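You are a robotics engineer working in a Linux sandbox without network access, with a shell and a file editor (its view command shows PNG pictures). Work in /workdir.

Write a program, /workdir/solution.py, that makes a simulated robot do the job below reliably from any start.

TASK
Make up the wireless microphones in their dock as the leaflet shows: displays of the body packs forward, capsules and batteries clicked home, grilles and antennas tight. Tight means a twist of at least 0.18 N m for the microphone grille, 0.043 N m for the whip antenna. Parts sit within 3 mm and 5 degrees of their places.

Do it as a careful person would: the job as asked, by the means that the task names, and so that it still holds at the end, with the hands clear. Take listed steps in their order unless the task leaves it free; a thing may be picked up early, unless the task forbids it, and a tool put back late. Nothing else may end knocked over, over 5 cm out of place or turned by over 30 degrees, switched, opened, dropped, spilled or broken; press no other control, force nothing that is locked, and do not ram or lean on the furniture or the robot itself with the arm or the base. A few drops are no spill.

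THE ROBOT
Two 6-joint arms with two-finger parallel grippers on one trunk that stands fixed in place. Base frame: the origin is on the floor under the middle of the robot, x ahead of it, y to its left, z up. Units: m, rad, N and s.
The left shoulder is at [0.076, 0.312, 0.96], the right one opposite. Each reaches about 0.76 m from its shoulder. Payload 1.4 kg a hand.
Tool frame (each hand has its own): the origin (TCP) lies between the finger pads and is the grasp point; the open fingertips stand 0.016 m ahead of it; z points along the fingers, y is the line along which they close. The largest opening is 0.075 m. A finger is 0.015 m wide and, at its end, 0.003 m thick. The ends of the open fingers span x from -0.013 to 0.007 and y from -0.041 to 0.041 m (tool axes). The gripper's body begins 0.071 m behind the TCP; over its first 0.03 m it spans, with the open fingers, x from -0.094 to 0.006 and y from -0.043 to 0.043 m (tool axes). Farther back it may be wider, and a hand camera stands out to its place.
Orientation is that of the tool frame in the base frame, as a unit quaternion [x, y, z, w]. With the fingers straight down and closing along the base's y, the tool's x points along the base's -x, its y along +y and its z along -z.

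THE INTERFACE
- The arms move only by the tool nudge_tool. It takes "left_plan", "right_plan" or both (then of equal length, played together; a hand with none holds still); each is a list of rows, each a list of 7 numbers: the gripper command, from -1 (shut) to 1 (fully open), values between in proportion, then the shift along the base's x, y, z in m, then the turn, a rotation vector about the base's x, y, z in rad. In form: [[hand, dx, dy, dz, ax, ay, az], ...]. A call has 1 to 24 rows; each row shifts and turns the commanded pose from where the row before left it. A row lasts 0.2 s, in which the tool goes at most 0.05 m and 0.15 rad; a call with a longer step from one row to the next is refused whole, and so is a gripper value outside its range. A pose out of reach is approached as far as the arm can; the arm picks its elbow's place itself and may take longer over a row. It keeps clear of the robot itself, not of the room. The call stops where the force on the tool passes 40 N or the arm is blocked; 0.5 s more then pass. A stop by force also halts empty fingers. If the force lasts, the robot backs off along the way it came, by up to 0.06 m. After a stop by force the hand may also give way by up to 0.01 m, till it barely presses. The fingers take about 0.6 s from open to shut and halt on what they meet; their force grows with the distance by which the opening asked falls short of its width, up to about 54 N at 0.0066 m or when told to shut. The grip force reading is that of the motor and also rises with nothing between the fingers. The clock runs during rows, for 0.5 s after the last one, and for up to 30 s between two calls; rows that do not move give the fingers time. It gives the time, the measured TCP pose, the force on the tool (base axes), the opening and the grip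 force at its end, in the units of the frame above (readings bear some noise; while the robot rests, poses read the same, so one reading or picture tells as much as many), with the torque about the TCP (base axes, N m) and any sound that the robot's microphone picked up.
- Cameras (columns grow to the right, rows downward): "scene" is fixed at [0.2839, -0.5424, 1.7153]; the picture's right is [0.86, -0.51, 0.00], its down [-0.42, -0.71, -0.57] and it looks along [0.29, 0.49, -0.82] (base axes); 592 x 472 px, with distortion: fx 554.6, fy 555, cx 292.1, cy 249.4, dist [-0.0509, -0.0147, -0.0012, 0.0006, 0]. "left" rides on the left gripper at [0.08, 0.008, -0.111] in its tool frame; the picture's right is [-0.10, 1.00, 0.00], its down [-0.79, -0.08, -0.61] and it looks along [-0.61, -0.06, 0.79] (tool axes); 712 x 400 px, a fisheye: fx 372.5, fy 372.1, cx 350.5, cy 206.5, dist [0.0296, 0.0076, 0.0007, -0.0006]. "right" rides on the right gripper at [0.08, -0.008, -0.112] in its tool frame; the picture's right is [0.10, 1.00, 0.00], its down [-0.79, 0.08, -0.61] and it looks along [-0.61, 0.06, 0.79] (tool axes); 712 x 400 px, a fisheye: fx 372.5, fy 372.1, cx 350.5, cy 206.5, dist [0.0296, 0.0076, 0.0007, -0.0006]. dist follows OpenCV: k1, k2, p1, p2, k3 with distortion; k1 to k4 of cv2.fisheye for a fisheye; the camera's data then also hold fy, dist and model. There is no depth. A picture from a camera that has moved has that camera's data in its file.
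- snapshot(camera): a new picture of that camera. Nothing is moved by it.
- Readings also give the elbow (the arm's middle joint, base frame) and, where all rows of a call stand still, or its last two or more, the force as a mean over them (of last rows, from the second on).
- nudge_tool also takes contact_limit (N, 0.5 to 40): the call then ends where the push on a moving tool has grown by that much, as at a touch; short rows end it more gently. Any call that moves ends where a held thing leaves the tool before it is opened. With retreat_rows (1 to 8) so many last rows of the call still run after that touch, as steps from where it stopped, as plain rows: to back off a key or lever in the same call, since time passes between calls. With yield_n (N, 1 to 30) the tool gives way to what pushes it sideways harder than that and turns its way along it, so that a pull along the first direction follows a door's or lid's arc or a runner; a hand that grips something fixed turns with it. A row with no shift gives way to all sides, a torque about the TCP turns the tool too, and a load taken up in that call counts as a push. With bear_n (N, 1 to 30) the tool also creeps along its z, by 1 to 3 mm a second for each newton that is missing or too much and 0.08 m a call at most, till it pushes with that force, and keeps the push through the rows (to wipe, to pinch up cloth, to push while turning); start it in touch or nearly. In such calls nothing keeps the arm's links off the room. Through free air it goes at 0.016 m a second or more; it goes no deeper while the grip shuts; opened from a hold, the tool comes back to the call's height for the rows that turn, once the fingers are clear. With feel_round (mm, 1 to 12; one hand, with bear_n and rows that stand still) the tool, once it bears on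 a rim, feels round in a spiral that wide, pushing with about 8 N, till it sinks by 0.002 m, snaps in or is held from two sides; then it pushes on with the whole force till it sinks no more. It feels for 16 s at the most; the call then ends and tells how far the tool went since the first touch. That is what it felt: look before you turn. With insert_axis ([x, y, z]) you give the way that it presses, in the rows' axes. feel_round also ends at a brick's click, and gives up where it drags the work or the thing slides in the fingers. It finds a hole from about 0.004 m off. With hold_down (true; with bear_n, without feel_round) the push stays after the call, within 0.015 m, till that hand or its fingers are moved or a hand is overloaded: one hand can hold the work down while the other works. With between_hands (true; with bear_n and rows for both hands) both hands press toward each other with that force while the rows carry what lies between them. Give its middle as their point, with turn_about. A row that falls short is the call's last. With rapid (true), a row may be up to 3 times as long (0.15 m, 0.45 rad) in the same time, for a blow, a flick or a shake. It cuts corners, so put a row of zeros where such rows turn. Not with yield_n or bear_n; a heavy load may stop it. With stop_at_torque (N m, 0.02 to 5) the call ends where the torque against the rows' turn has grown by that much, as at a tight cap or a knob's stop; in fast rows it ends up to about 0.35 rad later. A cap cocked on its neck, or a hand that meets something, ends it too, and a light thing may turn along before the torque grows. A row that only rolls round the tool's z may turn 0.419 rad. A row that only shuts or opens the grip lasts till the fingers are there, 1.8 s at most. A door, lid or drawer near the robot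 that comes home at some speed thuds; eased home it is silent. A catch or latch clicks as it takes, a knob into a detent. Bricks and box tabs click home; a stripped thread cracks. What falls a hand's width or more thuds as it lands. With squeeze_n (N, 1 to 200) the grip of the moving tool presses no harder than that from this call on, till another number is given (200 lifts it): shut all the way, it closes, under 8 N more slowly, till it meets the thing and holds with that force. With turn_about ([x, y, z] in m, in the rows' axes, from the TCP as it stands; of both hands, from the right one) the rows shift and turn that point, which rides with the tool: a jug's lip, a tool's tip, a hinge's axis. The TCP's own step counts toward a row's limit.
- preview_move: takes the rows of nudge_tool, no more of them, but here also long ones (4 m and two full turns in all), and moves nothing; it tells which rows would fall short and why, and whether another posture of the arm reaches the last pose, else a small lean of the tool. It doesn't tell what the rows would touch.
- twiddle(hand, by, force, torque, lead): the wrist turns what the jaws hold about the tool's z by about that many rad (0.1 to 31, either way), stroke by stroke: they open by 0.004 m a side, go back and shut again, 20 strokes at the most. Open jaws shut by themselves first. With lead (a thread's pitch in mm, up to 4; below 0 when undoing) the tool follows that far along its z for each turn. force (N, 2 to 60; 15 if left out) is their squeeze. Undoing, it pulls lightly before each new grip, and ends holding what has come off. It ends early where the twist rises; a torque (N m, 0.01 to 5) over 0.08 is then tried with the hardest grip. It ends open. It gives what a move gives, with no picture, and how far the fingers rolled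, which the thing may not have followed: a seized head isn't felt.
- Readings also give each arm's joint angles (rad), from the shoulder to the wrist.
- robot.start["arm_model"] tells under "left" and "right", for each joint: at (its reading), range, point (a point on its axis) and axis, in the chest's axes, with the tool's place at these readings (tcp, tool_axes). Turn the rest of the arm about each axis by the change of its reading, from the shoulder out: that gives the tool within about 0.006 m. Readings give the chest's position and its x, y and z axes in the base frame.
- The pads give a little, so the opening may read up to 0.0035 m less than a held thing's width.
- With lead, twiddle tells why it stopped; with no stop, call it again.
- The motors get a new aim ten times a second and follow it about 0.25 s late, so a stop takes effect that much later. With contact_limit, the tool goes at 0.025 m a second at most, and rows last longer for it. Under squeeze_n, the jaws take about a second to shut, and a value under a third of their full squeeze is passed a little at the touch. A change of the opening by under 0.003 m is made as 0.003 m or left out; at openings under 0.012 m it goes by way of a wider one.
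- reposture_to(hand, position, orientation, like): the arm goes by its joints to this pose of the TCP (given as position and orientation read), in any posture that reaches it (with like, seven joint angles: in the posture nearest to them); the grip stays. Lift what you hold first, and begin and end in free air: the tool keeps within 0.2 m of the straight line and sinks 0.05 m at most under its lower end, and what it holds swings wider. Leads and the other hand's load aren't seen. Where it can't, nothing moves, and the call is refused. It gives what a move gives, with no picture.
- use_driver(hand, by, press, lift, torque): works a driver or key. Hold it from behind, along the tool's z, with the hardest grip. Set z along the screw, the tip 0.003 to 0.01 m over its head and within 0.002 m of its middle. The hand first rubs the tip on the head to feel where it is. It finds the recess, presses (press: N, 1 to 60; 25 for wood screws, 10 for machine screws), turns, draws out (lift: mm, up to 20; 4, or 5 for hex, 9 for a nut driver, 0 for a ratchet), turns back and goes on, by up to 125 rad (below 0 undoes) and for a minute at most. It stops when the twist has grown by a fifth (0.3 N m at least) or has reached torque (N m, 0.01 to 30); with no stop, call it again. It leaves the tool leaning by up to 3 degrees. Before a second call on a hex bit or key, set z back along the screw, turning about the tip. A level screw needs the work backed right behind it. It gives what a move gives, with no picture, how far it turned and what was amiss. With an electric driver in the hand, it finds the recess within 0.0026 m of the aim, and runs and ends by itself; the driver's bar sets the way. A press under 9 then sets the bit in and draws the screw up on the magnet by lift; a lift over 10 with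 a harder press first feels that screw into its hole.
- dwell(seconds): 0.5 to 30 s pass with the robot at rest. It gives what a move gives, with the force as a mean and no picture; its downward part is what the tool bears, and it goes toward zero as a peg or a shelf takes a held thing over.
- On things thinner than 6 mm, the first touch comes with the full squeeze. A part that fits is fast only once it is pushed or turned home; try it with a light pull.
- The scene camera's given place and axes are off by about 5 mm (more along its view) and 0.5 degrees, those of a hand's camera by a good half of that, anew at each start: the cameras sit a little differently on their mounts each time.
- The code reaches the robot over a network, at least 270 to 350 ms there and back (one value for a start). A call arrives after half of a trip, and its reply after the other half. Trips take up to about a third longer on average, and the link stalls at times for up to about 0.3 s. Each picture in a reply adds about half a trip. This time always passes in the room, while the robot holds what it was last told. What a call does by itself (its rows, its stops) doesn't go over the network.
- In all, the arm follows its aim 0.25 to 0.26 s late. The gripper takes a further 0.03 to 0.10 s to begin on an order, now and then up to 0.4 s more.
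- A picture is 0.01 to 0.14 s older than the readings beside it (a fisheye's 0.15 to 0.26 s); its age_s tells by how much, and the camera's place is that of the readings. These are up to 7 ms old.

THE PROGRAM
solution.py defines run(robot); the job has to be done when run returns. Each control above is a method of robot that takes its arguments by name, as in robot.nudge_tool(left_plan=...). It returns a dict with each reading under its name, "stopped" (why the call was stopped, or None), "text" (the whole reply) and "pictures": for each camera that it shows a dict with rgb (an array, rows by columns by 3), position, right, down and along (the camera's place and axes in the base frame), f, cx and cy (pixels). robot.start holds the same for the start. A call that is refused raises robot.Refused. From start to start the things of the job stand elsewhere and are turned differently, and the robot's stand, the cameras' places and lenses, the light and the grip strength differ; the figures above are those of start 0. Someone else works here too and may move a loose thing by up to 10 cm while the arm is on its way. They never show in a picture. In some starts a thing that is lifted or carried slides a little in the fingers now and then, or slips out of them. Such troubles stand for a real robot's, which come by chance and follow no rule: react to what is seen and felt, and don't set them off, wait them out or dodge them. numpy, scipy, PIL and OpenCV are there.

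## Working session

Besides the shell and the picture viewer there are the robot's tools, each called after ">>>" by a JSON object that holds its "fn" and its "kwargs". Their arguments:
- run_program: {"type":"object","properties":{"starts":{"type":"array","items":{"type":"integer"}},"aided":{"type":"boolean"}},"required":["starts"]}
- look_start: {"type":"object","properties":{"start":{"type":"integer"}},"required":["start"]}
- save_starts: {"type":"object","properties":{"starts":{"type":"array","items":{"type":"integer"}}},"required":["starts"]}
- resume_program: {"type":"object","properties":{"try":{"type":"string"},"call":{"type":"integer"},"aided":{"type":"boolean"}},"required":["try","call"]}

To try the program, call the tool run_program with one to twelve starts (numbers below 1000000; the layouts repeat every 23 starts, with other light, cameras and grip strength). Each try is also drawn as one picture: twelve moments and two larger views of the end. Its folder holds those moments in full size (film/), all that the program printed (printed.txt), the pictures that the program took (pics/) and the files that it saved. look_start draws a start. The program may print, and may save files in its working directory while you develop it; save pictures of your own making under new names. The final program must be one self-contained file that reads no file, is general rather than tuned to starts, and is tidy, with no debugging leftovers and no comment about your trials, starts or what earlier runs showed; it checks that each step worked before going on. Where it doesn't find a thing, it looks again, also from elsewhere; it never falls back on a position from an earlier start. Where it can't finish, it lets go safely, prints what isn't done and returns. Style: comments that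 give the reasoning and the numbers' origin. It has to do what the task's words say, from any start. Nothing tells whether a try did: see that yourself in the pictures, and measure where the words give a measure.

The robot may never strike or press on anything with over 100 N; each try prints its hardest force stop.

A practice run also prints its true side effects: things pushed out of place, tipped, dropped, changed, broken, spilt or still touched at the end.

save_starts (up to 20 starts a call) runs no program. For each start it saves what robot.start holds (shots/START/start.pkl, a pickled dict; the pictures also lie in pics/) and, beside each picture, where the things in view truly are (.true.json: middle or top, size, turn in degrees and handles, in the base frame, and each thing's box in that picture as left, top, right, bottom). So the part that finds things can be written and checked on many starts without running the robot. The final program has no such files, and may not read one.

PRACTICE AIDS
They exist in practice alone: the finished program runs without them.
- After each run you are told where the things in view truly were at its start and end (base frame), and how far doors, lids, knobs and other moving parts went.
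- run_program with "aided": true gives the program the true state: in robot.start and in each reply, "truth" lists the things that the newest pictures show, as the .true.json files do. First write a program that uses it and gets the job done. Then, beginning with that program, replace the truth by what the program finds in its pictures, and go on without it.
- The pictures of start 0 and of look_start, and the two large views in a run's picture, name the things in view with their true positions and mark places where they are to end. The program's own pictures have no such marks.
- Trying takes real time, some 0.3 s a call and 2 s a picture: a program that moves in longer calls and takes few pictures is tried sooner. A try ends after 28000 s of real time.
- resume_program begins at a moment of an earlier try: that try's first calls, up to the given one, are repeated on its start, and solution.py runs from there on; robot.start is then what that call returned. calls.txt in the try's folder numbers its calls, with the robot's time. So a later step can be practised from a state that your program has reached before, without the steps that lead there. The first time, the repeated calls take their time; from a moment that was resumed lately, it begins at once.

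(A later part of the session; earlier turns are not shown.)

```bash
cd /workdir && cut -c1-260 dev/dry.py
```

```text
# kinematic dry run of the whole job from a surveyed state: python3 dev/dry.py [-v] [-fP] layouts...
import os; os.environ['OPENBLAS_NUM_THREADS']='1'
from fnd import *
import traceback
STARTS={n%23:n for n in (23,24,25,26,27,28,30,31,32,33,34,50,52,58,59,60,61,62,64,65,66,67,68,40)}
class DryRobot:
    class Refused(Exception): pass
    def __init__(s,start): s.start,s.n,s.t,s.truth,s.looks=start,0,0.,None,0
def surveyed(L):
    """A job whose world is the replayed survey of layout L."""
    p=f'/workdir/dev/cache/{L}.pkl'
    if not os.path.exists(p):
        if L==17: w=World(Fake(17)); w.bare=pickle.load(open('/workdir/dev/cache/16.pkl','rb'))[3]
        else: w=replay(STARTS[L])
        things_from_truth(w,w.robot.truth) if w.lost else None
        for t in w.all(ANTENNA): t.parent or t.rest_on(w.all(HOLDER)[0],inverse(w.all(HOLDER)[0].T)@t.T,RESTING)
        st=dict(w.robot.start); st.pop('truth',None)
        pickle.dump((st,w.estimate.x,w.estimate.cov,w.bare,[(t.name,t.T,t.parent is not None) for t in w.things],[(a.base.T,) for a in w.arms]),open(p,'wb'))
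    st,x,cov,bare,things,_=pickle.load(open(p,'rb')); job=Job(DryRobot(st)); w=job.world; w.bare=bare
    n=next(i for i in range(len(x)) if i==np.r_[np.arange(len(x))[w.arms[1].play]].max())+1
    w.estimate.x[:n]=x[:n]
    for name,T,on in sorted(things,key=lambda t:t[2]):
        t=next(t for t in w.lost if t.name==name); w.lost.remove(t); w.things.append(t); t.grain=0
        H=w.all(HOLDER)[0] if on else None
        t.rest_on(H,inverse(H.T)@T if on else T,RESTING)
    for a in w.arms: a.set_read(tool_at(a.side,a.home)); a.q=a.goal=a.command=a.home; a.aim=a.read
    w.all(DOCK)[0].seat=job.dock; job.dock.done=True
    return job,w
def seat_it(w,seat,thing):
    thing.seat=seat; thing.rest_on(seat.below.part,seat.home,seat.fit.play); seat.done=True
S=type('S',(),dict(w=None,p=0,rng=None,log=[],hidden={},v=False))
def note(*a,**k):
    s=' '.join(map(str,a))
    if S.v: print(s) if not s.startswith(('   stroke sq','   hop','   set in','   lowered','   seen','   creep','   result','CHECK')) else 0
    elif (not s.startswith((' ','==','CHECK')) or s.startswith(('  relocate','  drag l','  drag rig'))) and s not in S.log: S.log.append(s[:24] if 'reloc' in s else s)
def d_look(w,arm=None):
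    w.robot.t+=1.5; w.robot.n+=1; w.robot.looks+=1
    view=w.view=View(arm.lens if arm else w.robot.start['pictures']['scene'],(arm.camera if arm else w.scene).T)
    for t,T in list(S.hidden.items()):
        if view.shows(view.project(T[:3,3])) and arm:
            del S.hidden[t]
            if t in w.lost: w.lost.remove(t); w.things.append(t)
            t.rest_on(None,T,RESTING)
    return {t:(50,.9) for t in w.things if w.in_view(view,t)}
def d_play(a,rows,**o): a.robot.t+=.2*len(rows)+.9*(len(rows)//24+1); a.robot.n+=len(rows)//24+1
def put(a,q): a.q=a.goal=np.array(q); a.read=tool_at(a.side,a.q)
def d_follow(a,path,speed=1.,push=None,free=True,rest=0):
    P=np.vstack([a.q,path]); d_play(a,a.rows(path,speed,push)); w=S.w
    if free:
        fine=np.vstack([np.linspace(p,q,int(abs(q-p).max()/.03)+2) for p,q in zip(P,P[1:])])
        r=np.concatenate([w.room(a,fine[k:k+100],a.width) for k in range(0,len(fine),100)])
        if r.min()<min(-.002,r[0]-.001): 
            q=fine[r.argmin()][None]; who=max([None]+w.things,key=lambda t:w.room(a,q,a.width,instead={t:None})[0])
            note('HIT %s %.0f at %d/%d in %s'%(who and who.name,r.min()*1e3,r.argmin(),len(r),'<'.join('%s'%f.name for f in traceback.extract_stack()[-2:-6:-1])))
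    put(a,path[-1])
    if a.load and len(P)>1 and abs(P[-1]-P[0]).max()>.3 and S.rng.random()<S.p and not a.load.seat:
        t=a.load; c=w.places(t); T=c[S.rng.integers(len(c))]; S.hidden[t]=T; a.width=0; note('(slip %s)'%t.name)
    elif free and S.rng.random()<S.p/30: note('(held back)'); raise Trouble('injected')
def d_trim(a,change): d_play(a,[0,0]); put(a,a.q+change)
def d_open(a,width): a.grip=float(np.clip(2*width/WIDEST-1,-1,1)); a.width=min(width,WIDEST); d_play(a,[0]*3); a.torque=np.zeros(3); a.partner.torque=np.zeros(3)
def d_shut(a,sq): a.grip=-1.; a.width=a.width if a.load else 0; d_play(a,[0]*6)
def d_grip(h,a,t,width,sq,excess=0):
    a.shut(sq); a.width=width-.002; a.torque=np.array([0,0,.05+.4*(sq>20)])
def d_press(h,a,tool,point,travel): a.robot.t+=15; put(a,a.joints(tool)); return True
def stub():
    G['print']=note; G['checkpoint']=lambda *a:0
    World.look=d_look; Arm.follow,Arm.trim,Arm.open_to,Arm.shut,Arm.play_rows=d_follow,d_trim,d_open,d_shut,d_play
    Hands.grip=d_grip; Fitter.press=d_press
if __name__=='__main__':
    stub(); S.v='-v' in sys.argv; S.p=next((float(a[2:]) for a in sys.argv if a.startswith('-f')),0)
    first=next((int(a[2:]) for a in sys.argv if a.startswith('-s')),0)
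    for L in (int(a) for a in sys.argv[1:] if a[0]!='-'):
        job,w=surveyed(L); S.w,S.log,S.hidden,S.rng=w,[],{},np.random.default_rng(L+int(S.p*1000)); t0=time.process_time()
        for seat in job.seats[1:first]: seat_it(w,seat,min(job.loose(seat),key=lambda t:np.linalg.norm(t.middle-seat.at(0)[:3,3])))
        try: job.work()
        except Exception: S.log.append('CRASH '+" ; ".join(l.strip() for l in traceback.format_exc().splitlines() if "^^" not in l)[-500:])
        print('L%d cpu %.0f t %.0f looks %d:'%(L,time.process_time()-t0,w.robot.t,w.robot.looks),' | '.join(S.log),flush=True)
```

```bash
cd /workdir && W=170 dev/seg.sh 057_start165 '== CH1 capsule' 12 62 
```

```text
 look 63 [260] left 
 hop [0. 0.] lined up [0.5 -0.1 4.5 -0.7 3.5 6.1] blue r(514 292 918 y108 t1)
 set in [-1.2 -0.5 -6.2 2. 23.9 4.7] blue r(513 292 907 y109 t1)
 creep 0.0 to go 7.1 [-0.5 -0. 0. 2.6 0.2 -0.4] blue r(513 292 900 y108 t0)
 creep -0.3 to go 0.2 [0.9 0.5 0. 0.8 -4.6 -0.8] blue r(515 292 893 y108 t0)
 look 64 [266] right 
 look 65 [267] left 
 seen [-0.3 -0.4 0.7 2.6 7.4 -7.1] blue r(515 292 893 y108 t0) handle(514 292 834 y-21 t0)
 weight blue ring [0.3]
 look 66 [271] left 
 result [0.1 0.1 0. ] true blue ring c=[0.514, 0.292, 0.893] z=[0.887, 0.899] yaw 108.0 tilt 0; est-true [-2.4 0.3 -0.2]
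CHECKPOINT 271
== CH1 capsule t=405
 legs [('left', -45, 2, 0.7, 2.1)]
 look 67 [279] left 
 look 68 [282] left 
 look 69 [287] left 
 look 70 [290] left 
 look 71 [295] right 
 look 72 [296] left 
 look 73 [299] right 
 look 74 [300] left 
 hop [0. 0.] lined up [0.5 -0.3 5.6 -0.9 3.6 5. ] capsul(439 280 935 y116 t2)
 set in [-1.6 -1.1 -4.2 -10.4 27.8 4.2] capsul(437 279 925 y116 t3)
 creep 0.0 to go 0.4 [1.4 -0.3 -0. 0.1 -8.4 -1.4] capsul(440 279 923 y116 t1)
 look 75 [305] right 
 look 76 [306] left 
 seen [-0.4 0.7 -5.2 94.7 58.6 9.1] capsul(440 280 923 y116 t1) handle(439 280 834 y-31 t0)
 press 0.0 [1. -0.1 -3.9] [-1. 0.5 2.7] 
 press 2.0 [0.3 0. -4.3] [-1.9 -1.8 2.8] 
 press 4.0 [0.3 0.5 -5.9] [-2.2 -0.1 4.8] 
 press 4.0 [0.6 -0. -6.1] [-2.9 -0.3 5.5] 
 press 6.0 [0.7 0.1 -6.6] [0.2 2.5 8.2] 
 press 8.0 [0.6 0.2 -6.9] [-0.8 1.1 11. ] 
 press 10.0 [0.4 -0.4 -7.3] [0.2 1.4 12.7] 
 press 12.0 [0.5 -0.4 -7.5] [-1.4 0.1 15.5] 
 press 14.0 [0.3 -0.5 -7.7] [-1.8 1. 16.7] 
 press 16.0 [0.2 -0.3 -7.9] [-2.4 0.9 19.6] 
 press 18.0 [0.1 -0.2 -8.3] [-1.8 1.6 22.4] 
 press 20.0 [0.2 0. -8.5] [-3.4 -0.8 21.9] 
 press 22.0 [-0.1 -0. -10.1] [-2.5 1.1 23. ] 
 press 22.0 [-1.8 -0.7 -12.2] [-1.5 1.1 24.9] 
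 press 22.0 [-1.8 -0.8 -13.2] [-1.4 0.7 24.9] 
 press 24.0 [-1.4 -0.5 -13.7] [-1.3 1.4 26.9] 
 press 26.0 [-1.8 -0.1 -14.1] [-3.3 -0.2 28.6] 
 press 27.7 [-2.2 -0.4 -14.5] [-1.8 -0.1 28.6] 
 weight capsule [0.3]
 look 77 [331] left poor:handle 28/0.58 
 press with left tilt 40 cost 0.9
 look 78 [339] left poor:handle 24/0.54 
 look 79 [344] right 
 look 80 [347] left 
 look 81 [348] right 
 press 0.0 [0.3 0. 0.1] [0.3 0.1 0. ] 
 press 0.0 [2. -0.8 -0.9] [-0.6 0.6 2.6] 
 press 2.0 [2.3 -1.2 -1.3] [0.8 0. 3.8] 
 press 4.0 [2.1 -1.9 -1.6] [-1.1 0.5 5.2] 
 press 6.0 [2.6 -1.7 -1.9] [0.3 -0.1 7.1] 
 press 8.0 [2.3 -1.6 -2.2] [0. -0.1 9.4] 
 press 10.0 [2. -1.1 -2.7] [-0.6 0. 11.2] 
 press 12.0 [2.6 -1.6 -3.7] [0.3 -0.2 13.5] 
 press 14.0 [2.7 -1.5 -4.3] [-2.1 -0.8 16.4] 
 press 16.0 [3.4 -1.6 -5.5] [-0.6 -0.4 17.3] 
 press 18.0 [3.4 -1.7 -9.4] [-0.7 -0.5 17.5] 
 press 18.0 [8.5 -1.9 -11.4] [0.9 -0.2 16.7] 
 press 18.0 [8.2 -1.4 -8.8] [2.9 -1.9 15.1] 
 press 20.0 [7.8 -1. -12. ] [0.5 -0.1 15.6] 
 press 20.0 [7. -2.6 -12.3] [2.7 0.3 17.6] 
 press 22.0 [5.5 -2.8 -14.3] [2.3 -0.3 18. ] 
 press 22.0 [7.9 -2.4 -14.6] [0.5 -0.4 21. ] 
 press 24.0 [8.1 -2.6 -14.9] [0.9 -0.4 23.2] 
 press 26.0 [7.4 -2.4 -15.5] [2.6 -2. 22.6] 
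 press 28.0 [6.3 -2.3 -15.7] [2.7 -0.1 24.7] 
 look 82 [386] left 
CH1 capsule: the CH1 capsule did not click
```

```bash
cd /workdir && export OPENBLAS_NUM_THREADS=1 PYTHONPATH=$PYTHONPATH:dev && cat > dev/t61.py <<'E'
import sys
from offline import *
start,log=read_log('runs/'+sys.argv[1])
for n,name,kw,r,k in log:
    if r.get('heard') or 'sound' in r['text'] or 'heard' in r['text']: print(n,name,r.get('time'),r.get('heard'))
    if len(sys.argv)>2 and int(sys.argv[2])<=n<=int(sys.argv[3]) and r.get('truth'):
        print('  ',n,name,[(t['name'][11:],t['centre'],t['foot_top_z'],t['tilt']) for t in r['truth'] if ('capsule' in t['name'] or 'handle' in t['name']) and abs(t['centre'][0]-.44)<.02 and t['centre'][2]>.8])
E
python3 dev/t61.py 057_start165 300 332
```

```text
   300 snapshot [('handle', [0.439, 0.28, 0.834], [0.752, 0.915], 0), ('capsule', [0.439, 0.281, 0.934], [0.921, 0.948], 1)]
   301 nudge_tool [('handle', [0.439, 0.28, 0.834], [0.752, 0.915], 0), ('capsule', [0.439, 0.28, 0.935], [0.922, 0.948], 2)]
   302 nudge_tool [('handle', [0.438, 0.28, 0.834], [0.752, 0.916], 1), ('capsule', [0.437, 0.279, 0.925], [0.911, 0.938], 3)]
   303 nudge_tool [('handle', [0.439, 0.28, 0.834], [0.752, 0.915], 0), ('capsule', [0.44, 0.279, 0.923], [0.909, 0.936], 1)]
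   304 nudge_tool [('handle', [0.439, 0.28, 0.834], [0.752, 0.915], 0), ('capsule', [0.44, 0.28, 0.923], [0.909, 0.936], 1)]
   305 snapshot [('handle', [0.439, 0.28, 0.834], [0.752, 0.915], 0), ('capsule', [0.44, 0.28, 0.923], [0.909, 0.936], 1)]
   306 snapshot [('handle', [0.439, 0.28, 0.834], [0.752, 0.915], 0), ('capsule', [0.44, 0.28, 0.923], [0.909, 0.936], 1)]
   307 preview_move [('handle', [0.439, 0.28, 0.834], [0.752, 0.915], 0), ('capsule', [0.44, 0.28, 0.923], [0.909, 0.936], 1)]
   308 nudge_tool [('handle', [0.44, 0.279, 0.834], [0.752, 0.916], 1), ('capsule', [0.441, 0.28, 0.924], [0.909, 0.938], 8)]
   309 nudge_tool [('handle', [0.44, 0.28, 0.834], [0.752, 0.916], 1), ('capsule', [0.441, 0.28, 0.923], [0.909, 0.938], 8)]
   310 nudge_tool [('handle', [0.44, 0.28, 0.834], [0.752, 0.916], 1), ('capsule', [0.441, 0.281, 0.923], [0.908, 0.937], 8)]
   311 nudge_tool [('handle', [0.44, 0.28, 0.834], [0.752, 0.916], 1), ('capsule', [0.441, 0.28, 0.923], [0.908, 0.937], 8)]
   312 nudge_tool [('handle', [0.44, 0.28, 0.834], [0.752, 0.916], 1), ('capsule', [0.441, 0.28, 0.923], [0.908, 0.937], 8)]
   313 nudge_tool [('handle', [0.44, 0.28, 0.834], [0.752, 0.916], 1), ('capsule', [0.441, 0.28, 0.923], [0.908, 0.937], 8)]
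   314 nudge_tool [('handle', [0.441, 0.279, 0.834], [0.752, 0.916], 1), ('capsule', [0.441, 0.28, 0.923], [0.908, 0.937], 8)]
   315 nudge_tool [('handle', [0.441, 0.279, 0.834], [0.752, 0.916], 1), ('capsule', [0.442, 0.28, 0.923], [0.908, 0.937], 8)]
   316 nudge_tool [('handle', [0.441, 0.279, 0.834], [0.752, 0.916], 1), ('capsule', [0.442, 0.28, 0.923], [0.908, 0.937], 8)]
   317 nudge_tool [('handle', [0.441, 0.279, 0.834], [0.752, 0.916], 1), ('capsule', [0.442, 0.28, 0.923], [0.908, 0.937], 9)]
   318 nudge_tool [('handle', [0.441, 0.279, 0.834], [0.752, 0.916], 1), ('capsule', [0.442, 0.28, 0.923], [0.908, 0.937], 9)]
   319 nudge_tool [('handle', [0.441, 0.28, 0.834], [0.752, 0.916], 1), ('capsule', [0.442, 0.28, 0.923], [0.908, 0.937], 8)]
   320 nudge_tool [('handle', [0.441, 0.28, 0.834], [0.752, 0.916], 2), ('capsule', [0.442, 0.281, 0.923], [0.908, 0.937], 8)]
   321 nudge_tool [('handle', [0.441, 0.28, 0.834], [0.752, 0.916], 2), ('capsule', [0.442, 0.281, 0.923], [0.908, 0.937], 8)]
   322 nudge_tool [('handle', [0.441, 0.28, 0.834], [0.752, 0.916], 2), ('capsule', [0.442, 0.281, 0.923], [0.908, 0.937], 8)]
   323 nudge_tool [('handle', [0.441, 0.28, 0.834], [0.752, 0.916], 2), ('capsule', [0.443, 0.281, 0.923], [0.908, 0.937], 7)]
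   324 nudge_tool [('handle', [0.441, 0.28, 0.834], [0.752, 0.916], 2), ('capsule', [0.443, 0.281, 0.923], [0.908, 0.937], 7)]
   325 nudge_tool [('handle', [0.441, 0.28, 0.834], [0.752, 0.916], 2), ('capsule', [0.443, 0.281, 0.922], [0.908, 0.936], 6)]
   326 preview_move [('handle', [0.439, 0.279, 0.834], [0.752, 0.915], 0), ('capsule', [0.44, 0.279, 0.921], [0.908, 0.934], 0)]
   327 nudge_tool [('handle', [0.439, 0.28, 0.836], [0.754, 0.917], 0), ('capsule', [0.439, 0.28, 0.923], [0.91, 0.936], 0)]
   328 nudge_tool [('handle', [0.439, 0.28, 0.834], [0.752, 0.915], 0), ('capsule', [0.439, 0.28, 0.921], [0.908, 0.934], 0)]
   329 preview_move [('handle', [0.439, 0.28, 0.834], [0.752, 0.915], 0), ('capsule', [0.439, 0.28, 0.921], [0.908, 0.934], 0)]
   330 nudge_tool [('handle', [0.439, 0.28, 0.834], [0.752, 0.915], 0), ('capsule', [0.439, 0.28, 0.921], [0.908, 0.934], 0)]
   331 snapshot [('handle', [0.439, 0.28, 0.834], [0.752, 0.915], 0), ('capsule', [0.439, 0.28, 0.921], [0.908, 0.934], 0)]
   332 preview_move [('handle', [0.439, 0.28, 0.834], [0.752, 0.915], 0), ('capsule', [0.439, 0.28, 0.921], [0.908, 0.934], 0)]
807 nudge_tool 1192.1 snap
2043 nudge_tool 3191.6 snap
```

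```bash
cd /workdir && cat src/h_fitting.py
```

```text
# ----------------------------------------------------------------------------
# Fitting parts: setting them in, pressing them home, screwing them tight
# ----------------------------------------------------------------------------
HOVER = 6 * MM
# Where to aim, try by try, when a part lands on the rim of its seat: twice at the middle, then round it.
HOPS = [(0, 0)] * 2 + [(radius * MM * np.cos(a), radius * MM * np.sin(a))
                       for radius, first in ((1.1, 0), (2.0, 30)) for a in (first + np.array([0, 120, 240, 60, 180, 300])) * DEG]


class Fitter(Hands):
    def landing(self, arm, mouth):
        """Turns of turntable, shoulder and elbow that bring the held thing's foot to a point, and how far off
        it would land, sideways and outward, if the shoulder turned alone."""
        foot = arm.load.T[:3, 3]
        J = arm.jacobian_at(foot)[:, :3]
        turns = np.linalg.solve(J, mouth - foot)
        across = J - np.outer(J[:, 1], J[2] / J[2, 1])
        return turns, (np.linalg.norm(across, axis=0) * np.abs(turns))[[0, 2]]

    def line_up(self, arm, mouth, within):
        """Trim single joints till the shoulder alone would set the held thing's foot on a point.

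        Each joint that moves adds its own stick and slip, so the last millimetres are left to just one.
        """
        for _ in range(10):
            turns, miss = self.landing(arm, mouth)
            if miss.max() < within:
                return True
            foot = arm.load.T[:3, 3]
            rise, change = arm.jacobian_at(foot)[2], np.zeros(6)
            change[[0, 2]] = turns[[0, 2]] * (miss > within)
            height = foot[2] - mouth[2] + rise @ change
            if not 3 * MM < height < 10 * MM:
                change[1] = (HOVER - height) / rise[1]
            arm.trim(change)
        return False

    def watch(self, arm, eyes, seat):
        """Look at the held thing and its seat with each of these arms' cameras."""
        shares = []
        for eye in eyes:
            self.sees(eye, arm.load)
            length, share = self.seen.get(seat.base, (0, 0))
            shares += [share] * int(length > 8)
        if max(shares, default=1) < 0.45:
            seat.base.grain = seat.base.root.grain = np.inf
            raise Trouble('the %s is not where it was thought to be' % seat.base.name)

    def hover(self, arm, eyes, seat, spin, hop):
        """Line the held thing up over its seat, till new pictures ask for no more than a trifle.

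        Gives whether it is free of the seat: a thread may catch unawares, and the light part below then rises with it.
        """
        thing, fit, askew = arm.load, seat.fit, True
        for _ in range(4):
            if askew:
                arm.go(self.tool_for(arm, seat.at(fit.entry + HOVER) @ spin), 0.3, 2 * MM, thing.local[:3, 3])
            self.watch(arm, eyes, seat)
            if seat.holds(thing):
                return False
            mouth = place(seat.at(fit.entry - MM), (*hop, 0))
            was = self.landing(arm, mouth)[1].max()
            askew = np.abs(gap(thing.T, seat.at(0) @ spin)[3:]).max() > 1.5 * DEG or was > 10 * MM
            if not askew and self.line_up(arm, mouth, fit.aim) and was < 4 * fit.aim:
                break
        return True

    def set_back(self, arm, seat):
        """Lower the held thing till the part that has risen with it sits in this seat again."""
        T = arm.T
        self.creep(arm, lambda height: shift(0, 0, height) @ T, -max(seat.miss(seat.part)[1], 0), 1)
        self.relax(arm)
        seat.take_to_be(0, 2)

    def lowest_stop(self, arm, seat, spin):
        """How far the hand can follow the thing into its seat and still back off, the way that it lies in the fingers now."""
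        tools = self.tool_for(arm, seat.at(seat.fit.stops) @ spin)
        there, *after = ((joint_room(q) > 0) & (self.world.room(arm, q, arm.width, low=True) > -MM)
                         for q in arm.joints(tools @ shift(0, 0, -BACK_OFF * np.array([[0], [0.5], [1]]))))
        if not there.any():
            raise Trouble('the %s has turned in the hand' % arm.load.name)
        return seat.fit.stops[np.argmax(there * (1 + sum(after)))]

    def insert(self, arm, seat, spin):
        """Set the held thing into its seat, so far that it can be let go."""
        thing, fit = arm.load, seat.fit

        def tool(height):
            return self.tool_for(arm, seat.at(height) @ spin)

        self.carry_to(arm, seat.at(fit.entry + 0.02) @ spin)
        mouth = place(seat.at(fit.entry), [(0, 0, 0), (0, 0, 0.008)])
        eyes = self.call_witness(arm, mouth, tool(fit.entry), tool(self.lowest_stop(arm, seat, spin)))
        self.watch(arm, eyes, seat)
        for hop in HOPS:
            self.lowest_stop(arm, seat, spin)
            if not self.hover(arm, eyes, seat, spin, hop):
                print('   caught', seat.miss(thing), tr(self.world, thing, seat.base))  # DEV
                if not seat.base.loose:
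                    self.set_back(arm, seat.below)
                return
            print('   hop', np.array(hop) * 1e3, 'lined up', gap(thing.T, seat.at(fit.entry) @ spin) * 1e3, tr(self.world, thing))  # DEV
            bottom = self.lowest_stop(arm, seat, spin)
            for _ in range(3):
                turns = self.landing(arm, seat.at(fit.entry - 0.005)[:3, 3])[0]
                arm.trim(np.eye(6)[1] * turns[1])
                if seat.miss(thing)[1] < fit.entry - 0.003:
                    break
            print('   set in', gap(thing.T, seat.at(fit.entry) @ spin) * 1e3, tr(self.world, thing))  # DEV
            # A part that slips off under a push sends the hand diving, so only one in a deep seat gets pushed.
            if bottom < seat.miss(thing)[1] < fit.entry - 2.5 * MM:
                self.creep(arm, tool, bottom, 3 * fit.deep)
            if seat.miss(thing)[1] < fit.release:
                self.relax(arm)
                thing.shake(1)
                seat.base.jolt(1)
                self.watch(arm, eyes, seat)
                print('   seen', gap(thing.T, seat.at(fit.landing) @ spin) * 1e3, tr(self.world, thing, seat.base))  # DEV
                if seat.holds(thing):
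                    return
            if seat.miss(thing)[1] < fit.entry - 0.01 and not self.creep(arm, tool, fit.entry, 3):
                raise Trouble('the %s is stuck' % seat.name)
            self.withdraw(arm, shift(0, 0, fit.entry + HOVER - seat.miss(thing)[1]) @ arm.T)
            arm.allow_for_strain()
            seat.base.shake(1)
            seat.base.loosen(spread_of((0, 0, 3 * (seat.shape is ANTENNA)), 0))
            self.check_load(arm)
        raise Trouble('the %s did not go in' % seat.name)

    def leave_in(self, arm, seat, spin, height):
        """Let go of a part that comes to rest in its seat at about that height; it may also stick or slide on."""
        thing = arm.load
        thing.seat, thing.slide = seat, spread_of((0, 0, max(seat.miss(thing)[1] / MM, 4) / 2), 0)
        thing.rest_on(seat.base, seat.home @ shift(0, 0, height) @ spin, seat.fit.play, seat.home[:3, 3])
        thing.loosen(0.3 * thing.slide)
        seat.base.jolt(0.7)
        self.let_go(arm, seat.fit.station['gap'])
        self.confirm(arm, thing)

    def press(self, arm, tool, point, travel):
        """Bear straight down with a point of the tool from the pose `tool`, ever harder, till a click is heard.

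        That is due after about this `travel`, and the links give by up to a millimetre more for each newton.
        """
        top = place(tool, point)

        def height():
            return place(arm.T, point)[2]

        def bear(forces, z):
            T = shift(0, 0, z - top[2]) @ tool
            arm.follow([arm.joints(T)] * len(forces), speed=0.25, free=False, rest=2,
                       push=[(-force * UP, place(T, point)) for force in forces])

        force, most = 0.0, min(28, hardest_push(arm.side, arm.q, point))
        for _ in range(30):
            was = height()
            bear([force], was - 4 * MM)
            print('   press %.1f' % force, (place(arm.T, point) - top) * 1e3, arm.force, arm.heard)  # DEV
            slid = np.linalg.norm((place(arm.T, point) - top)[:2]) > 9 * MM or top[2] - height() > travel + (12 + force) * MM
            stalled = was - height() < 1.5 * MM
            if self.clicked(arm) or slid or (stalled and force == most):
                break
            force = min(force + 2 * stalled, most)
        bear(np.linspace(force, 0, 4)[1:], height() + 0.3 * MM * force)
        arm.allow_for_strain()
        return self.clicked(arm)

    def clicked(self, arm):
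        return 'snap' in arm.heard or 'click' in arm.heard

    def press_with_fingertips(self, seat):
        world, thing = self.world, seat.part
        station = Station(world, thing, seat.at(0), seat.miss(thing)[1] + 0.02, 0, PRESSES[thing.shape], pushing=True).check()
        if station.cost.min() == NO:
            raise Trouble('no hand can press the %s' % seat.name)
        a, v, g = np.unravel_index(station.cost.argmin(), station.cost.shape)
        arm, above = world.arms[a], inverse(station.T) @ station.poses[v] @ station.grasps.T[g]
        print('   press with', arm.side, 'tilt %.0f' % (TILTS[g % len(TILTS)] / DEG), 'cost %.1f' % station.cost.min())  # DEV
        self.park(arm.partner)
        arm.shut(10)

        def tool(lift):
            # When the catch gives, the tips slip back toward the arm, so they start beyond the middle.
            T = seat.at(seat.miss(thing)[1] + lift) @ above
            return shift(2.5 * MM * unit(T[:3, 2] * [1, 1, 0])) @ T

        self.travel(arm, arm.joints(tool(0.015) @ shift(0, 0, -0.03)))
        self.expect(arm, thing)
        top = place(thing.T, [(0, 0, thing.shape.size[2])])
        for eye in self.call_witness(arm, top, tool(0.003), tool(-seat.miss(thing)[1]))[:-1]:
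            world.look(eye)
        arm.go(tool(0.003), within=1.5 * MM, point=FINGER_EDGE)
        for eye in world.arms:
            world.look(eye)
        arm.go(tool(0.002), within=1 * MM, point=FINGER_EDGE)
        arm.heard = ''
        clicked = self.press(arm, tool(-PRESS_HOVER), FINGER_EDGE, seat.miss(thing)[1])
        sunk = place(inverse(seat.at(thing.shape.size[2])) @ arm.T, FINGER_EDGE)[2]
        seat.take_to_be(0 if clicked else max(sunk, 0), 2)
        thing.jolt(1)
        arm.go(shift(0, 0, 0.012) @ arm.T)
        self.back_off(arm)
        arm.allow_for_strain()
        arm.open_to(0.05)
        self.confirm(arm, thing)
        return clicked


class Strokes:
    """A hand that stands round an upright part and turns it clockwise, a swing at a time. It may lean on it `along` a direction."""
    LEAN, GIVE = 4 * DEG, 18 * MM  # how far a microphone gives way in its socket, and the hand at most

    def __init__(self, hands, thing, along):
        self.middle, self.give = thing.middle, np.r_[self.GIVE * along, self.LEAN * np.cross(UP, along)]
        swings = [widest_swing(hands.world, arm, thing, self.leant(1)) for arm in hands.world.arms]
        a = np.argmin([swing[0] for swing in swings])
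        if swings[a][0] == NO:
            raise Trouble('no hand can turn the %s' % thing.name)
        arm, (_, g, self.low, self.high, self.door) = hands.world.arms[a], swings[a]
        self.hands, self.arm, self.thing, self.heading = hands, arm, thing, self.door
        self.grasp, self.width = TURNING[thing.shape].T[g], TURNING[thing.shape].width[g]
        print('   strokes', arm.side, 'tilt %.0f' % (TILTS[g % len(TILTS)] / DEG), 'cost %.1f' % swings[a][0], np.array(swings[a][2:]) / DEG)  # DEV
        hands.park(arm.partner)
        hands.approach(arm, thing, rot_z(self.door) @ self.grasp, self.width, SWING_GAP)
        # A look from each end of the swing teaches the estimate this arm's errors there.
        for end in (self.low, self.high):
            self.axis = thing.T
            self.swing_to(end)
            hands.expect(arm, thing)
        self.axis, self.give[:3] = thing.T, 0.008 * along
        self.middle = place(self.axis, (0, 0, self.grasp[2, 3]))
        # The friction of shoulder and elbow swamps the twist, except where the swing hardly moves them.
        headings = np.linspace(self.low, max(self.low, self.high - 35 * DEG), 14)
        q = arm.joints(self.axis @ rot_z(headings + np.array([[-DEG], [DEG]])) @ self.grasp)
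        self.gauge = headings[np.abs(q[1] - q[0])[:, 1:3].sum(1).argmin()]

    def leant(self, share):
        """How the part has given way under this share of the force on it."""
        return shift(self.middle) @ small_move(share * self.give) @ shift(-self.middle)

    def swing_to(self, heading, share=0, **options):
        headings = np.linspace(self.heading, heading, int(abs(heading - self.heading) / (6 * DEG)) + 2)[1:]
        self.heading = heading
        self.arm.follow(self.arm.joints(self.leant(share) @ self.axis @ rot_z(headings) @ self.grasp), **options)

    def bear(self, force, shares):
        """Take up these shares of a force in turn, going along with the part as it gives way."""
        T = self.axis @ rot_z(self.heading) @ self.grasp
        self.arm.follow([self.arm.joints(self.leant(share) @ T) for share in shares], free=False,
                        push=[(share * force, place(self.leant(share), self.middle)) for share in shares])

    def lean_on(self, force):
        """Take up a force and read off how far the hand goes along. Gives the options for swinging under it."""
        self.bear(force, (0.3, 0.6, 1))
        aside = self.give[:3] + (self.arm.T - self.arm.tool(self.arm.goal))[:3, 3] * [1, 1, 0]
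        self.give[:3] = unit(aside) * min(np.linalg.norm(aside), self.GIVE)
        return {'share': 1, 'push': (force, self.middle + self.give[:3])}

    def twist(self):
        """The torque that the arm reads about the part's axis."""
        arm = self.arm
        return (arm.torque + np.cross(arm.T[:3, 3] - place(arm.T @ inverse(self.grasp), (0, 0, self.grasp[2, 3])), arm.force))[2]

    def stroke(self, squeeze, gauged=True, force=None):
        """Gives the twists read on the way and at its end. The squeeze limits them: the pads slip first.

        With a `force`, the hand leans on the part meanwhile.
        """
        arm, twists = self.arm, []
        self.swing_to(self.high)
        self.hands.grip(arm, self.thing, self.width, squeeze)
        leaning_on = {} if force is None else self.lean_on(force)
        for heading in [self.gauge] * gauged + [self.low]:
            if self.heading > heading:
                self.swing_to(heading, speed=0.8, free=False, rest=1 + gauged, **leaning_on)
                twists.append(self.twist())
        print('   stroke sq %.0f' % squeeze, force, 'twist %.2f end %.2f' % (twists[0] * gauged, twists[-1]), 'give', self.give[:2] * 1e3, 'miss', gap(arm.T, arm.tool(arm.goal)) * 1e3, tr(self.hands.world, self.thing, self.thing.parent, self.thing.parent.parent))  # DEV
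        if leaning_on:
            self.bear(force, (0.6, 0.3, 0))
        arm.open_to(self.width + SWING_GAP)
        self.thing.seat.turned += self.high - self.low
        return np.array(twists)

    def leave(self):
        self.swing_to(self.door)
        self.hands.back_off(self.arm)
```

```bash
cd /workdir && export OPENBLAS_NUM_THREADS=1 PYTHONPATH=$PYTHONPATH:dev && cat > dev/t62.py <<'E'
# per-look estimates: t62.py RUN SRC first last names..
from rp import *
run,src,a,b=sys.argv[1],sys.argv[2],int(sys.argv[3]),int(sys.argv[4]); names=sys.argv[5:]
G,job=setup(run,src,a); old=G['World'].look
class Stop(BaseException): pass
def show(w,tag):
    for t in w.things:
        if t.name in names and (not t.loose or t.name in('dock','holder') or 'pack' in t.name): P(tag,t.name,(t.middle*1e3).round(1),'up',(t.T[:2,2]*57.3).round(1),'yaw %.0f'%(np.arctan2(t.T[1,0],t.T[0,0])*57.3),G['tr'](w,t),np.round(SEEN.get(t,0),2))
SEEN={}
def lk(w,*x,**k):
    r=old(w,*x,**k); n=G['LOOKS'][0]; SEEN.clear(); SEEN.update(r)
    if n>=a: show(w,'%d %s'%(n,x[0].side if x and x[0] else 'scene'))
    if n>b: raise Stop
    return r
G['World'].look=lk
ort=G['World'].retrace
def rt(w,arm,t,l,s):
    T=t.T; r=ort(w,arm,t,l,s)
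    if G['LOOKS'][0]>=a: P('   retrace',t.name,round(l),round(s,2),'->',round(r,2),(G['gap'](t.T,T)*1e3).round(1))
    return r
G['World'].retrace=rt
try: job.work()
except Stop: pass
E
python3 dev/t62.py 057_start165 dev/src_057 73 77 capsule handle; python3 dev/ovs.py 057_start165 2 1.5 200,50,520,300 73 74 75 76
```

```text
Traceback (most recent call last):
  File "/workdir/dev/t62.py", line 22, in <module>
    try: job.work()
         ~~~~~~~~^^
  File "/tmp/old.py", line 3259, in work
    self.attend_to(seat)
    ~~~~~~~~~~~~~~^^^^^^
  File "/tmp/old.py", line 3229, in attend_to
    self.complete(seat)
    ~~~~~~~~~~~~~^^^^^^
  File "/tmp/old.py", line 3182, in complete
    self.mount(seat)
    ~~~~~~~~~~^^^^^^
  File "/tmp/old.py", line 3126, in mount
    self.insert(arm, seat, spin)
    ~~~~~~~~~~~^^^^^^^^^^^^^^^^^
  File "/tmp/old.py", line 2617, in insert
    if not self.hover(arm, eyes, seat, spin, hop):
           ~~~~~~~~~~^^^^^^^^^^^^^^^^^^^^^^^^^^^^
  File "/tmp/old.py", line 2578, in hover
    self.watch(arm, eyes, seat)
    ~~~~~~~~~~^^^^^^^^^^^^^^^^^
  File "/tmp/old.py", line 2562, in watch
    self.sees(eye, arm.load)
    ~~~~~~~~~^^^^^^^^^^^^^^^
  File "/tmp/old.py", line 2241, in sees
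    self.seen = self.world.look(arm)
                ~~~~~~~~~~~~~~~^^^^^
  File "/workdir/dev/t62.py", line 12, in lk
    if n>=a: show(w,'%d %s'%(n,x[0].side if x and x[0] else 'scene'))
             ~~~~^^^^^^^^^^^^^^^^^^^^^^^^^^^^^^^^^^^^^^^^^^^^^^^^^^^^
  File "/workdir/dev/t62.py", line 8, in show
    if t.name in names and (not t.loose or t.name in('dock','holder') or 'pack' in t.name): P(tag,t.name,(t.middle*1e3).round(1),'up',(t.T[:2,2]*57.3).round(1),'yaw %.0f'%(np.arctan2(t.T[1,0],t.T[0,0])*57.3),G['tr'](w,t),np.round(SEEN.get(t,0),2))
                                                                                                                                                                            ^^
NameError: name 'np' is not defined
```

View /workdir/view/a.png

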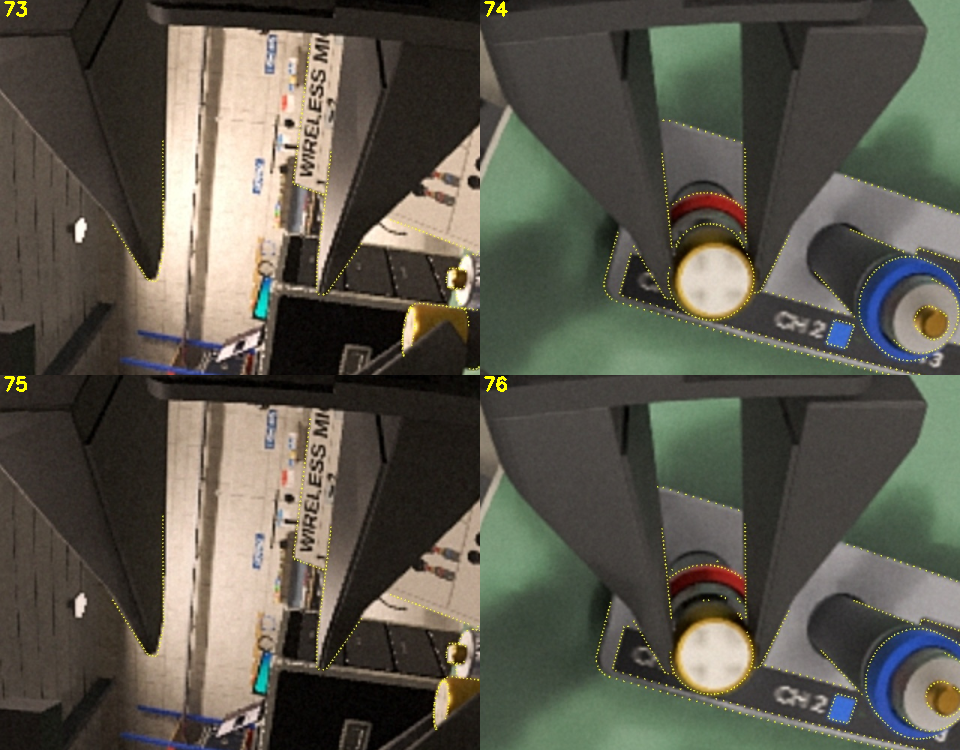

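```bash
cd /workdir && export OPENBLAS_NUM_THREADS=1 PYTHONPATH=$PYTHONPATH:dev && sed -i 's/^import sys,glob,re,builtins/import sys,glob,re,builtins,numpy as np/' dev/rp.py && python3 dev/t62.py 057_start165 dev/src_057 74 76 capsule; grep -n "def retrace" -A42 src/e_sight.py
```

```text
74 left capsule [436.  282.3 934.4] up [-0.3 -0.1] yaw 119 capsul(439 281 934 y116 t1) [59.   0.6]
   retrace capsule 59 0.64 -> 0.64 [0. 0. 0. 0. 0. 0.]
75 right capsule [437.4 280.5 922.9] up [-0.7 -0. ] yaw 119 capsul(440 280 923 y116 t1) [55.2  0.7]
76 left capsule [438.  280.4 917.8] up [ 3.8 -5.3] yaw 119 capsul(440 280 923 y116 t1) [66.   0.8]
   retrace capsule 66 0.8 -> 0.8 [0. 0. 0. 0. 0. 0.]
77 left capsule [435.8 282.1 923. ] up [-0.  -0.1] yaw 118 capsul(439 280 921 y118 t0) [81.1  0.8]
316:    def retrace(self, arm, thing, length, share):
317-        """Seek, in the last picture, a thing that has slid in its seat or in the hand by more than edges can bridge.
318-
319-        Its present pose, with that `share` of so much edge found, has to be clearly beaten. Gives the share afterwards.
320-        """
321-        def possible(poses):
322-            return (shape.distance(place(inverse(poses) @ parent.T, [PAD]))[..., 0] < 8 * MM) | (parent not in self.arms)
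323-
324-        def merit(T, length, agreed):
325-            # Both measures add up to 1.5 for a true pose and 0.8 by chance. A short outline may match anywhere, and turns are rare.
326-            return np.sqrt(length) * (agreed + canvas.outlined(shape, T, T[None])[0] - 0.8) - 4 * np.linalg.norm(gap(T, thing.T)[3:])
327-
328-        view, shape, parent = self.view, thing.shape, thing.parent
329-        slides = thing.slide * self.rng.standard_t(4, (2500, 6))
330-        if parent in self.arms:
331-            slides[:, :3] -= self.rng.triangular(-0.015, 0.01, 0.045, (2500, 1)) * parent.T[2, :3] * [1, 0, 1]  # mostly it sinks
332-        about = shift(place(thing.local, shape.centre) if thing.pivot is None else thing.pivot)
333-        poses = parent.T @ about @ np.array([small_move(d) for d in slides]) @ inverse(about) @ thing.local
334-        canvas, screens, found = Canvas(view), self.screens(view, [thing]), None
335-        for body in screens:
336-            at, depth = canvas.covered(*body)
337-            canvas.depth.flat[at] = depth
338-        evidence = np.where(possible(poses), canvas.outlined(shape, thing.T, poses), -np.inf)
339-        pixels, to_beat = view.project(place(poses, shape.skin[::10])), max(merit(thing.T, length, share), 0) + 2
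340-        for _ in range(10):
341-            best = evidence.argmax()
342-            T, length, agreed = fit_alone(view, shape, poses[best], spread_of(1.0, 2.5), screens)
343-            if agreed > 0.5 and possible(T) and (rating := merit(T, length, agreed)) > to_beat:
344-                found, to_beat = T, rating
345-            evidence[np.abs(pixels - pixels[best]).max((1, 2)) < 6] = -np.inf
346-        if found is None:
347-            return share
348-        slide = gap(inverse(parent.T) @ found, thing.origin) * (thing.slide > 0)
349-        print('   retrace', thing.name, '%.2f -> %.1f' % (share, to_beat), gap(inverse(parent.T) @ found, thing.local) * 1e3)  # DEV
350-        thing.rest_on(parent, moved(thing.origin, slide), thing.freedom, thing.pivot)
351-        thing.loosen(0.3 * thing.slide, thing.pivot)
352-        return self.fit(view, arm.camera, [t for t in self.things if self.in_view(view, t)] + self.fingers[arm]).get(thing, (0, 0))[1]
353-
354-    def find(self, canvas, camera, doubted, seen):
355-        """Look for lost and doubted things. Gives those that got a new pose.
356-
357-        The thing with most evidence goes first and takes its pixels from the others.
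358-        """
```

```bash
cd /workdir && grep -B1 "   retrace" runs/057_start*/dbg.txt | grep -v '^--' | sed -E 's/runs.057_start//; s/.dbg.txt.//; s/ +/ /g; s/\[ /[/g' | cut -c1-110 | paste - - | sed -E 's/\t[0-9]+ retrace/ ->/; s/ \[[0-9]+\]//; s/ [0-9.]+s / /' | cut -c1-170
```

```text
165 look 168 left poor:dock 150/0.46, black pack 119/0.50  -> black pack 0.50 -> 4.5 [0.1 -0.6 0.7 64.2 -0.1 28.9]
165 look 326 left poor:beige pack 277/0.48  -> beige pack 0.48 -> 9.4 [0.2 -0. 0. -0.4 5.1 -0.4]
165 look 505 left poor:dock 127/0.36, black pack 110/0.50, beige pack 38/0.39  -> black pack 0.50 -> 5.9 [1.4 0.2 -2.7 68. 70.3 40.7]
167 look 164 right  -> beige pack 0.79 -> 12.6 [4.8 -0.1 -2.8 -1.9 90.9 -3.6]
168 look 150 left  -> black pack 0.81 -> 10.0 [2.1 0.8 -1.7 -25.4 -9.7 -20.9]
168 look 156 left poor:blue ring 14/0.14  -> black pack 0.77 -> 9.7 [2. 0.8 -2. -24.9 -14.2 -24. ]
168 look 158 left poor:blue ring 21/0.28  -> black pack 0.79 -> 9.1 [1. 0.6 -1. -17.1 -19.8 -17.5]
169 look 252 right poor:red ring 20/0.19, blue ring 23/0.24  -> battery 0.61 -> 8.2 [0.2 -0.5 -15.8 -10.8 -3.5 1.4]
170 look 16 left  -> handle 0.67 -> 8.3 [10.5 -0.2 0.1 3.4 -6.5 -0.6]
171 look 243 right  -> battery 0.60 -> 8.9 [0.5 0.3 -18.4 16.3 -9.5 -7. ]
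```

```bash
cd /workdir && W=150 dev/seg.sh 057_start165 'thought \[' 3 58 
```

```text
 draw 78 [-4.5 -1.6 15.3] [-0.9 6.7 -1.8] [4.7 -1.1 -13.7] [4.7 -10.7 1.7]
 draw 92 [-4.5 -1.1 15.1] [-3.4 4.2 -3.6] [11. -1.2 -15.6] [1.5 -18.9 18.3]
 draw 103 [-4.6 -0.8 14.8] [1.5 7.6 -1.6] [6.7 -1.2 -13.7] [6.9 -3. -7.9]
 thought [512.4 201.3 764. ]
 look 162 [1072] scene ~dock
 look 163 [1075] left 
 now [514.4 193. 764.1] dock(517 193 765 y-24 t0)
 legs [('right', 70, 1, 1.7, 1.8)]
 look 164 [1081] right 
 look 165 [1084] right 
 look 166 [1092] right 
 look 167 [1095] right 
 look 168 [1098] left poor:dock 150/0.46, black pack 119/0.50 
 retrace black pack 0.50 -> 4.5 [0.1 -0.6 0.7 64.2 -0.1 28.9]
 look 169 [1099] right 
 look 170 [1103] left poor:dock 115/0.30 
 look 171 [1104] right 
 look 172 [1107] left poor:dock 143/0.45 
 look 173 [1108] right 
 look 174 [1119] left poor:dock 142/0.46 
 look 175 [1120] right 
 hop [0. 0.] lined up [1.8 0.8 5.3 -0.1 -6.3 -7.3] black (549 191 838 y-20 t1)
 set in [1.7 1.1 -3.4 -2. -2.3 -4.8] black (549 191 829 y-20 t1)
 creep 0.0 to go 30.2 [-0.3 2.8 -0.1 9.2 -9. 6.6] black (548 191 827 y-20 t1)
 creep -0.3 to go 29.4 [1.4 0.5 -0.1 9.9 -7.5 1.6] black (548 191 827 y-20 t1)
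 creep -0.7 to go 29.3 [1.7 0. -0.1 10. -6.9 1.9] black (548 191 827 y-20 t1)
 creep -1.2 to go 29.2 [1.2 0.5 -0.1 10. -6.9 2.2] black (548 191 827 y-20 t1)
 creep -1.7 to go 28.7 [0.5 1.3 -0.1 9. -5.8 2.7] black (548 191 827 y-20 t1)
 creep -2.1 to go 28.7 [0. 1.2 -0.1 16.1 -7.8 5.7] black (548 191 827 y-19 t1)
 creep -2.6 to go 28.0 [1. 1.2 -0. 8.3 1.4 4. ] black (549 191 827 y-19 t1)
 creep -3.0 to go 27.9 [0.5 1.4 -0. 9.1 2.6 5.1] black (549 191 827 y-19 t1)
 creep -3.0 to go 28.1 [0.5 1.2 -0.1 14. -2. 4.3] black (549 191 827 y-19 t1)
 look 176 [1137] right 
 look 177 [1140] left poor:dock 143/0.47 
 look 178 [1141] right 
 hop [0. 0.] lined up [1.3 1. 5.9 4. 0.3 -25.7] black (549 191 839 y-22 t1)
 set in [0.4 0.2 -3.6 -1.8 8.6 -25.9] black (548 191 829 y-22 t1)
 creep 0.0 to go 29.3 [1.2 0.9 -0. 3.6 -2.4 -5.9] black (549 191 827 y-20 t1)
 creep -0.3 to go 28.5 [0.7 0.7 -0. 7.4 -3.5 -1. ] black (549 191 826 y-20 t1)
 creep -0.7 to go 28.4 [0.8 0.5 -0. 7.4 -3.4 -1. ] black (549 191 826 y-20 t1)
 creep -1.2 to go 28.0 [0.5 0.8 -0.1 11.1 -3.9 -0.9] black (549 191 826 y-20 t1)
 creep -1.6 to go 27.7 [0.3 0.8 -0. 9.2 1.3 0.2] black (549 191 827 y-20 t1)
 creep -2.0 to go 27.8 [0.6 0.3 -0.1 16.3 -0.2 1.9] black (549 191 826 y-20 t1)
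 creep -2.5 to go 27.4 [0.6 1.1 -0. 8.8 8.6 1. ] black (549 191 827 y-20 t0)
 creep -2.9 to go 27.3 [-0. 1.4 -0.1 13.7 7.4 4.4] black (549 191 827 y-20 t0)
 creep -3.0 to go 27.1 [0. 0.8 -0.1 20.7 -0.2 2.3] black (549 191 826 y-20 t1)
 look 179 [1156] right 
 look 180 [1159] left poor:dock 144/0.46 
 look 181 [1160] right 
 look 182 [1162] left poor:dock 143/0.49 
 look 183 [1163] right 
 look 184 [1166] left poor:dock 143/0.44 
 look 185 [1167] right 
 hop [1.1 0. ] lined up [3.1 0.7 8.8 2.6 -8.5 1.6] black (551 190 841 y-20 t1)
 set in [1.3 0.7 -2.7 -2.4 -0.9 0.8] black (550 190 830 y-20 t1)
 creep 0.0 to go 29.7 [0.1 1.3 -0.1 7.7 -11.9 3.7] black (548 191 827 y-20 t1)
 creep -0.3 to go 29.0 [-1.2 2.6 -0.1 8. -10.7 6. ] black (548 191 826 y-20 t1)
 creep -0.7 to go 28.8 [-0.8 2.3 -0.1 5.8 -8.9 7.1] black (548 191 827 y-20 t1)
 creep -1.1 to go 28.4 [-0.1 2.2 -0. 6.7 -4.9 7.3] black (549 191 827 y-20 t1)
 creep -1.6 to go 28.7 [0.2 1.9 -0.1 9.6 -1.9 4.5] black (549 191 827 y-20 t1)
 creep -2.0 to go 28.3 [0.3 1.7 -0.1 14. -5.3 6.3] black (549 191 827 y-20 t1)
 creep -2.5 to go 27.8 [0.2 1.9 -0. 7.7 5.7 9.3] black (549 191 827 y-20 t0)
```

```bash
cd /workdir && export OPENBLAS_NUM_THREADS=1 PYTHONPATH=$PYTHONPATH:dev && python3 dev/ovs.py 057_start165 2 0.8 - 163 167 168 169 174 175; python3 dev/t62.py 057_start165 dev/src_057 162 175 dock 'black pack' | cut -c1-140
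```

```text
tape diverged at 1034
```

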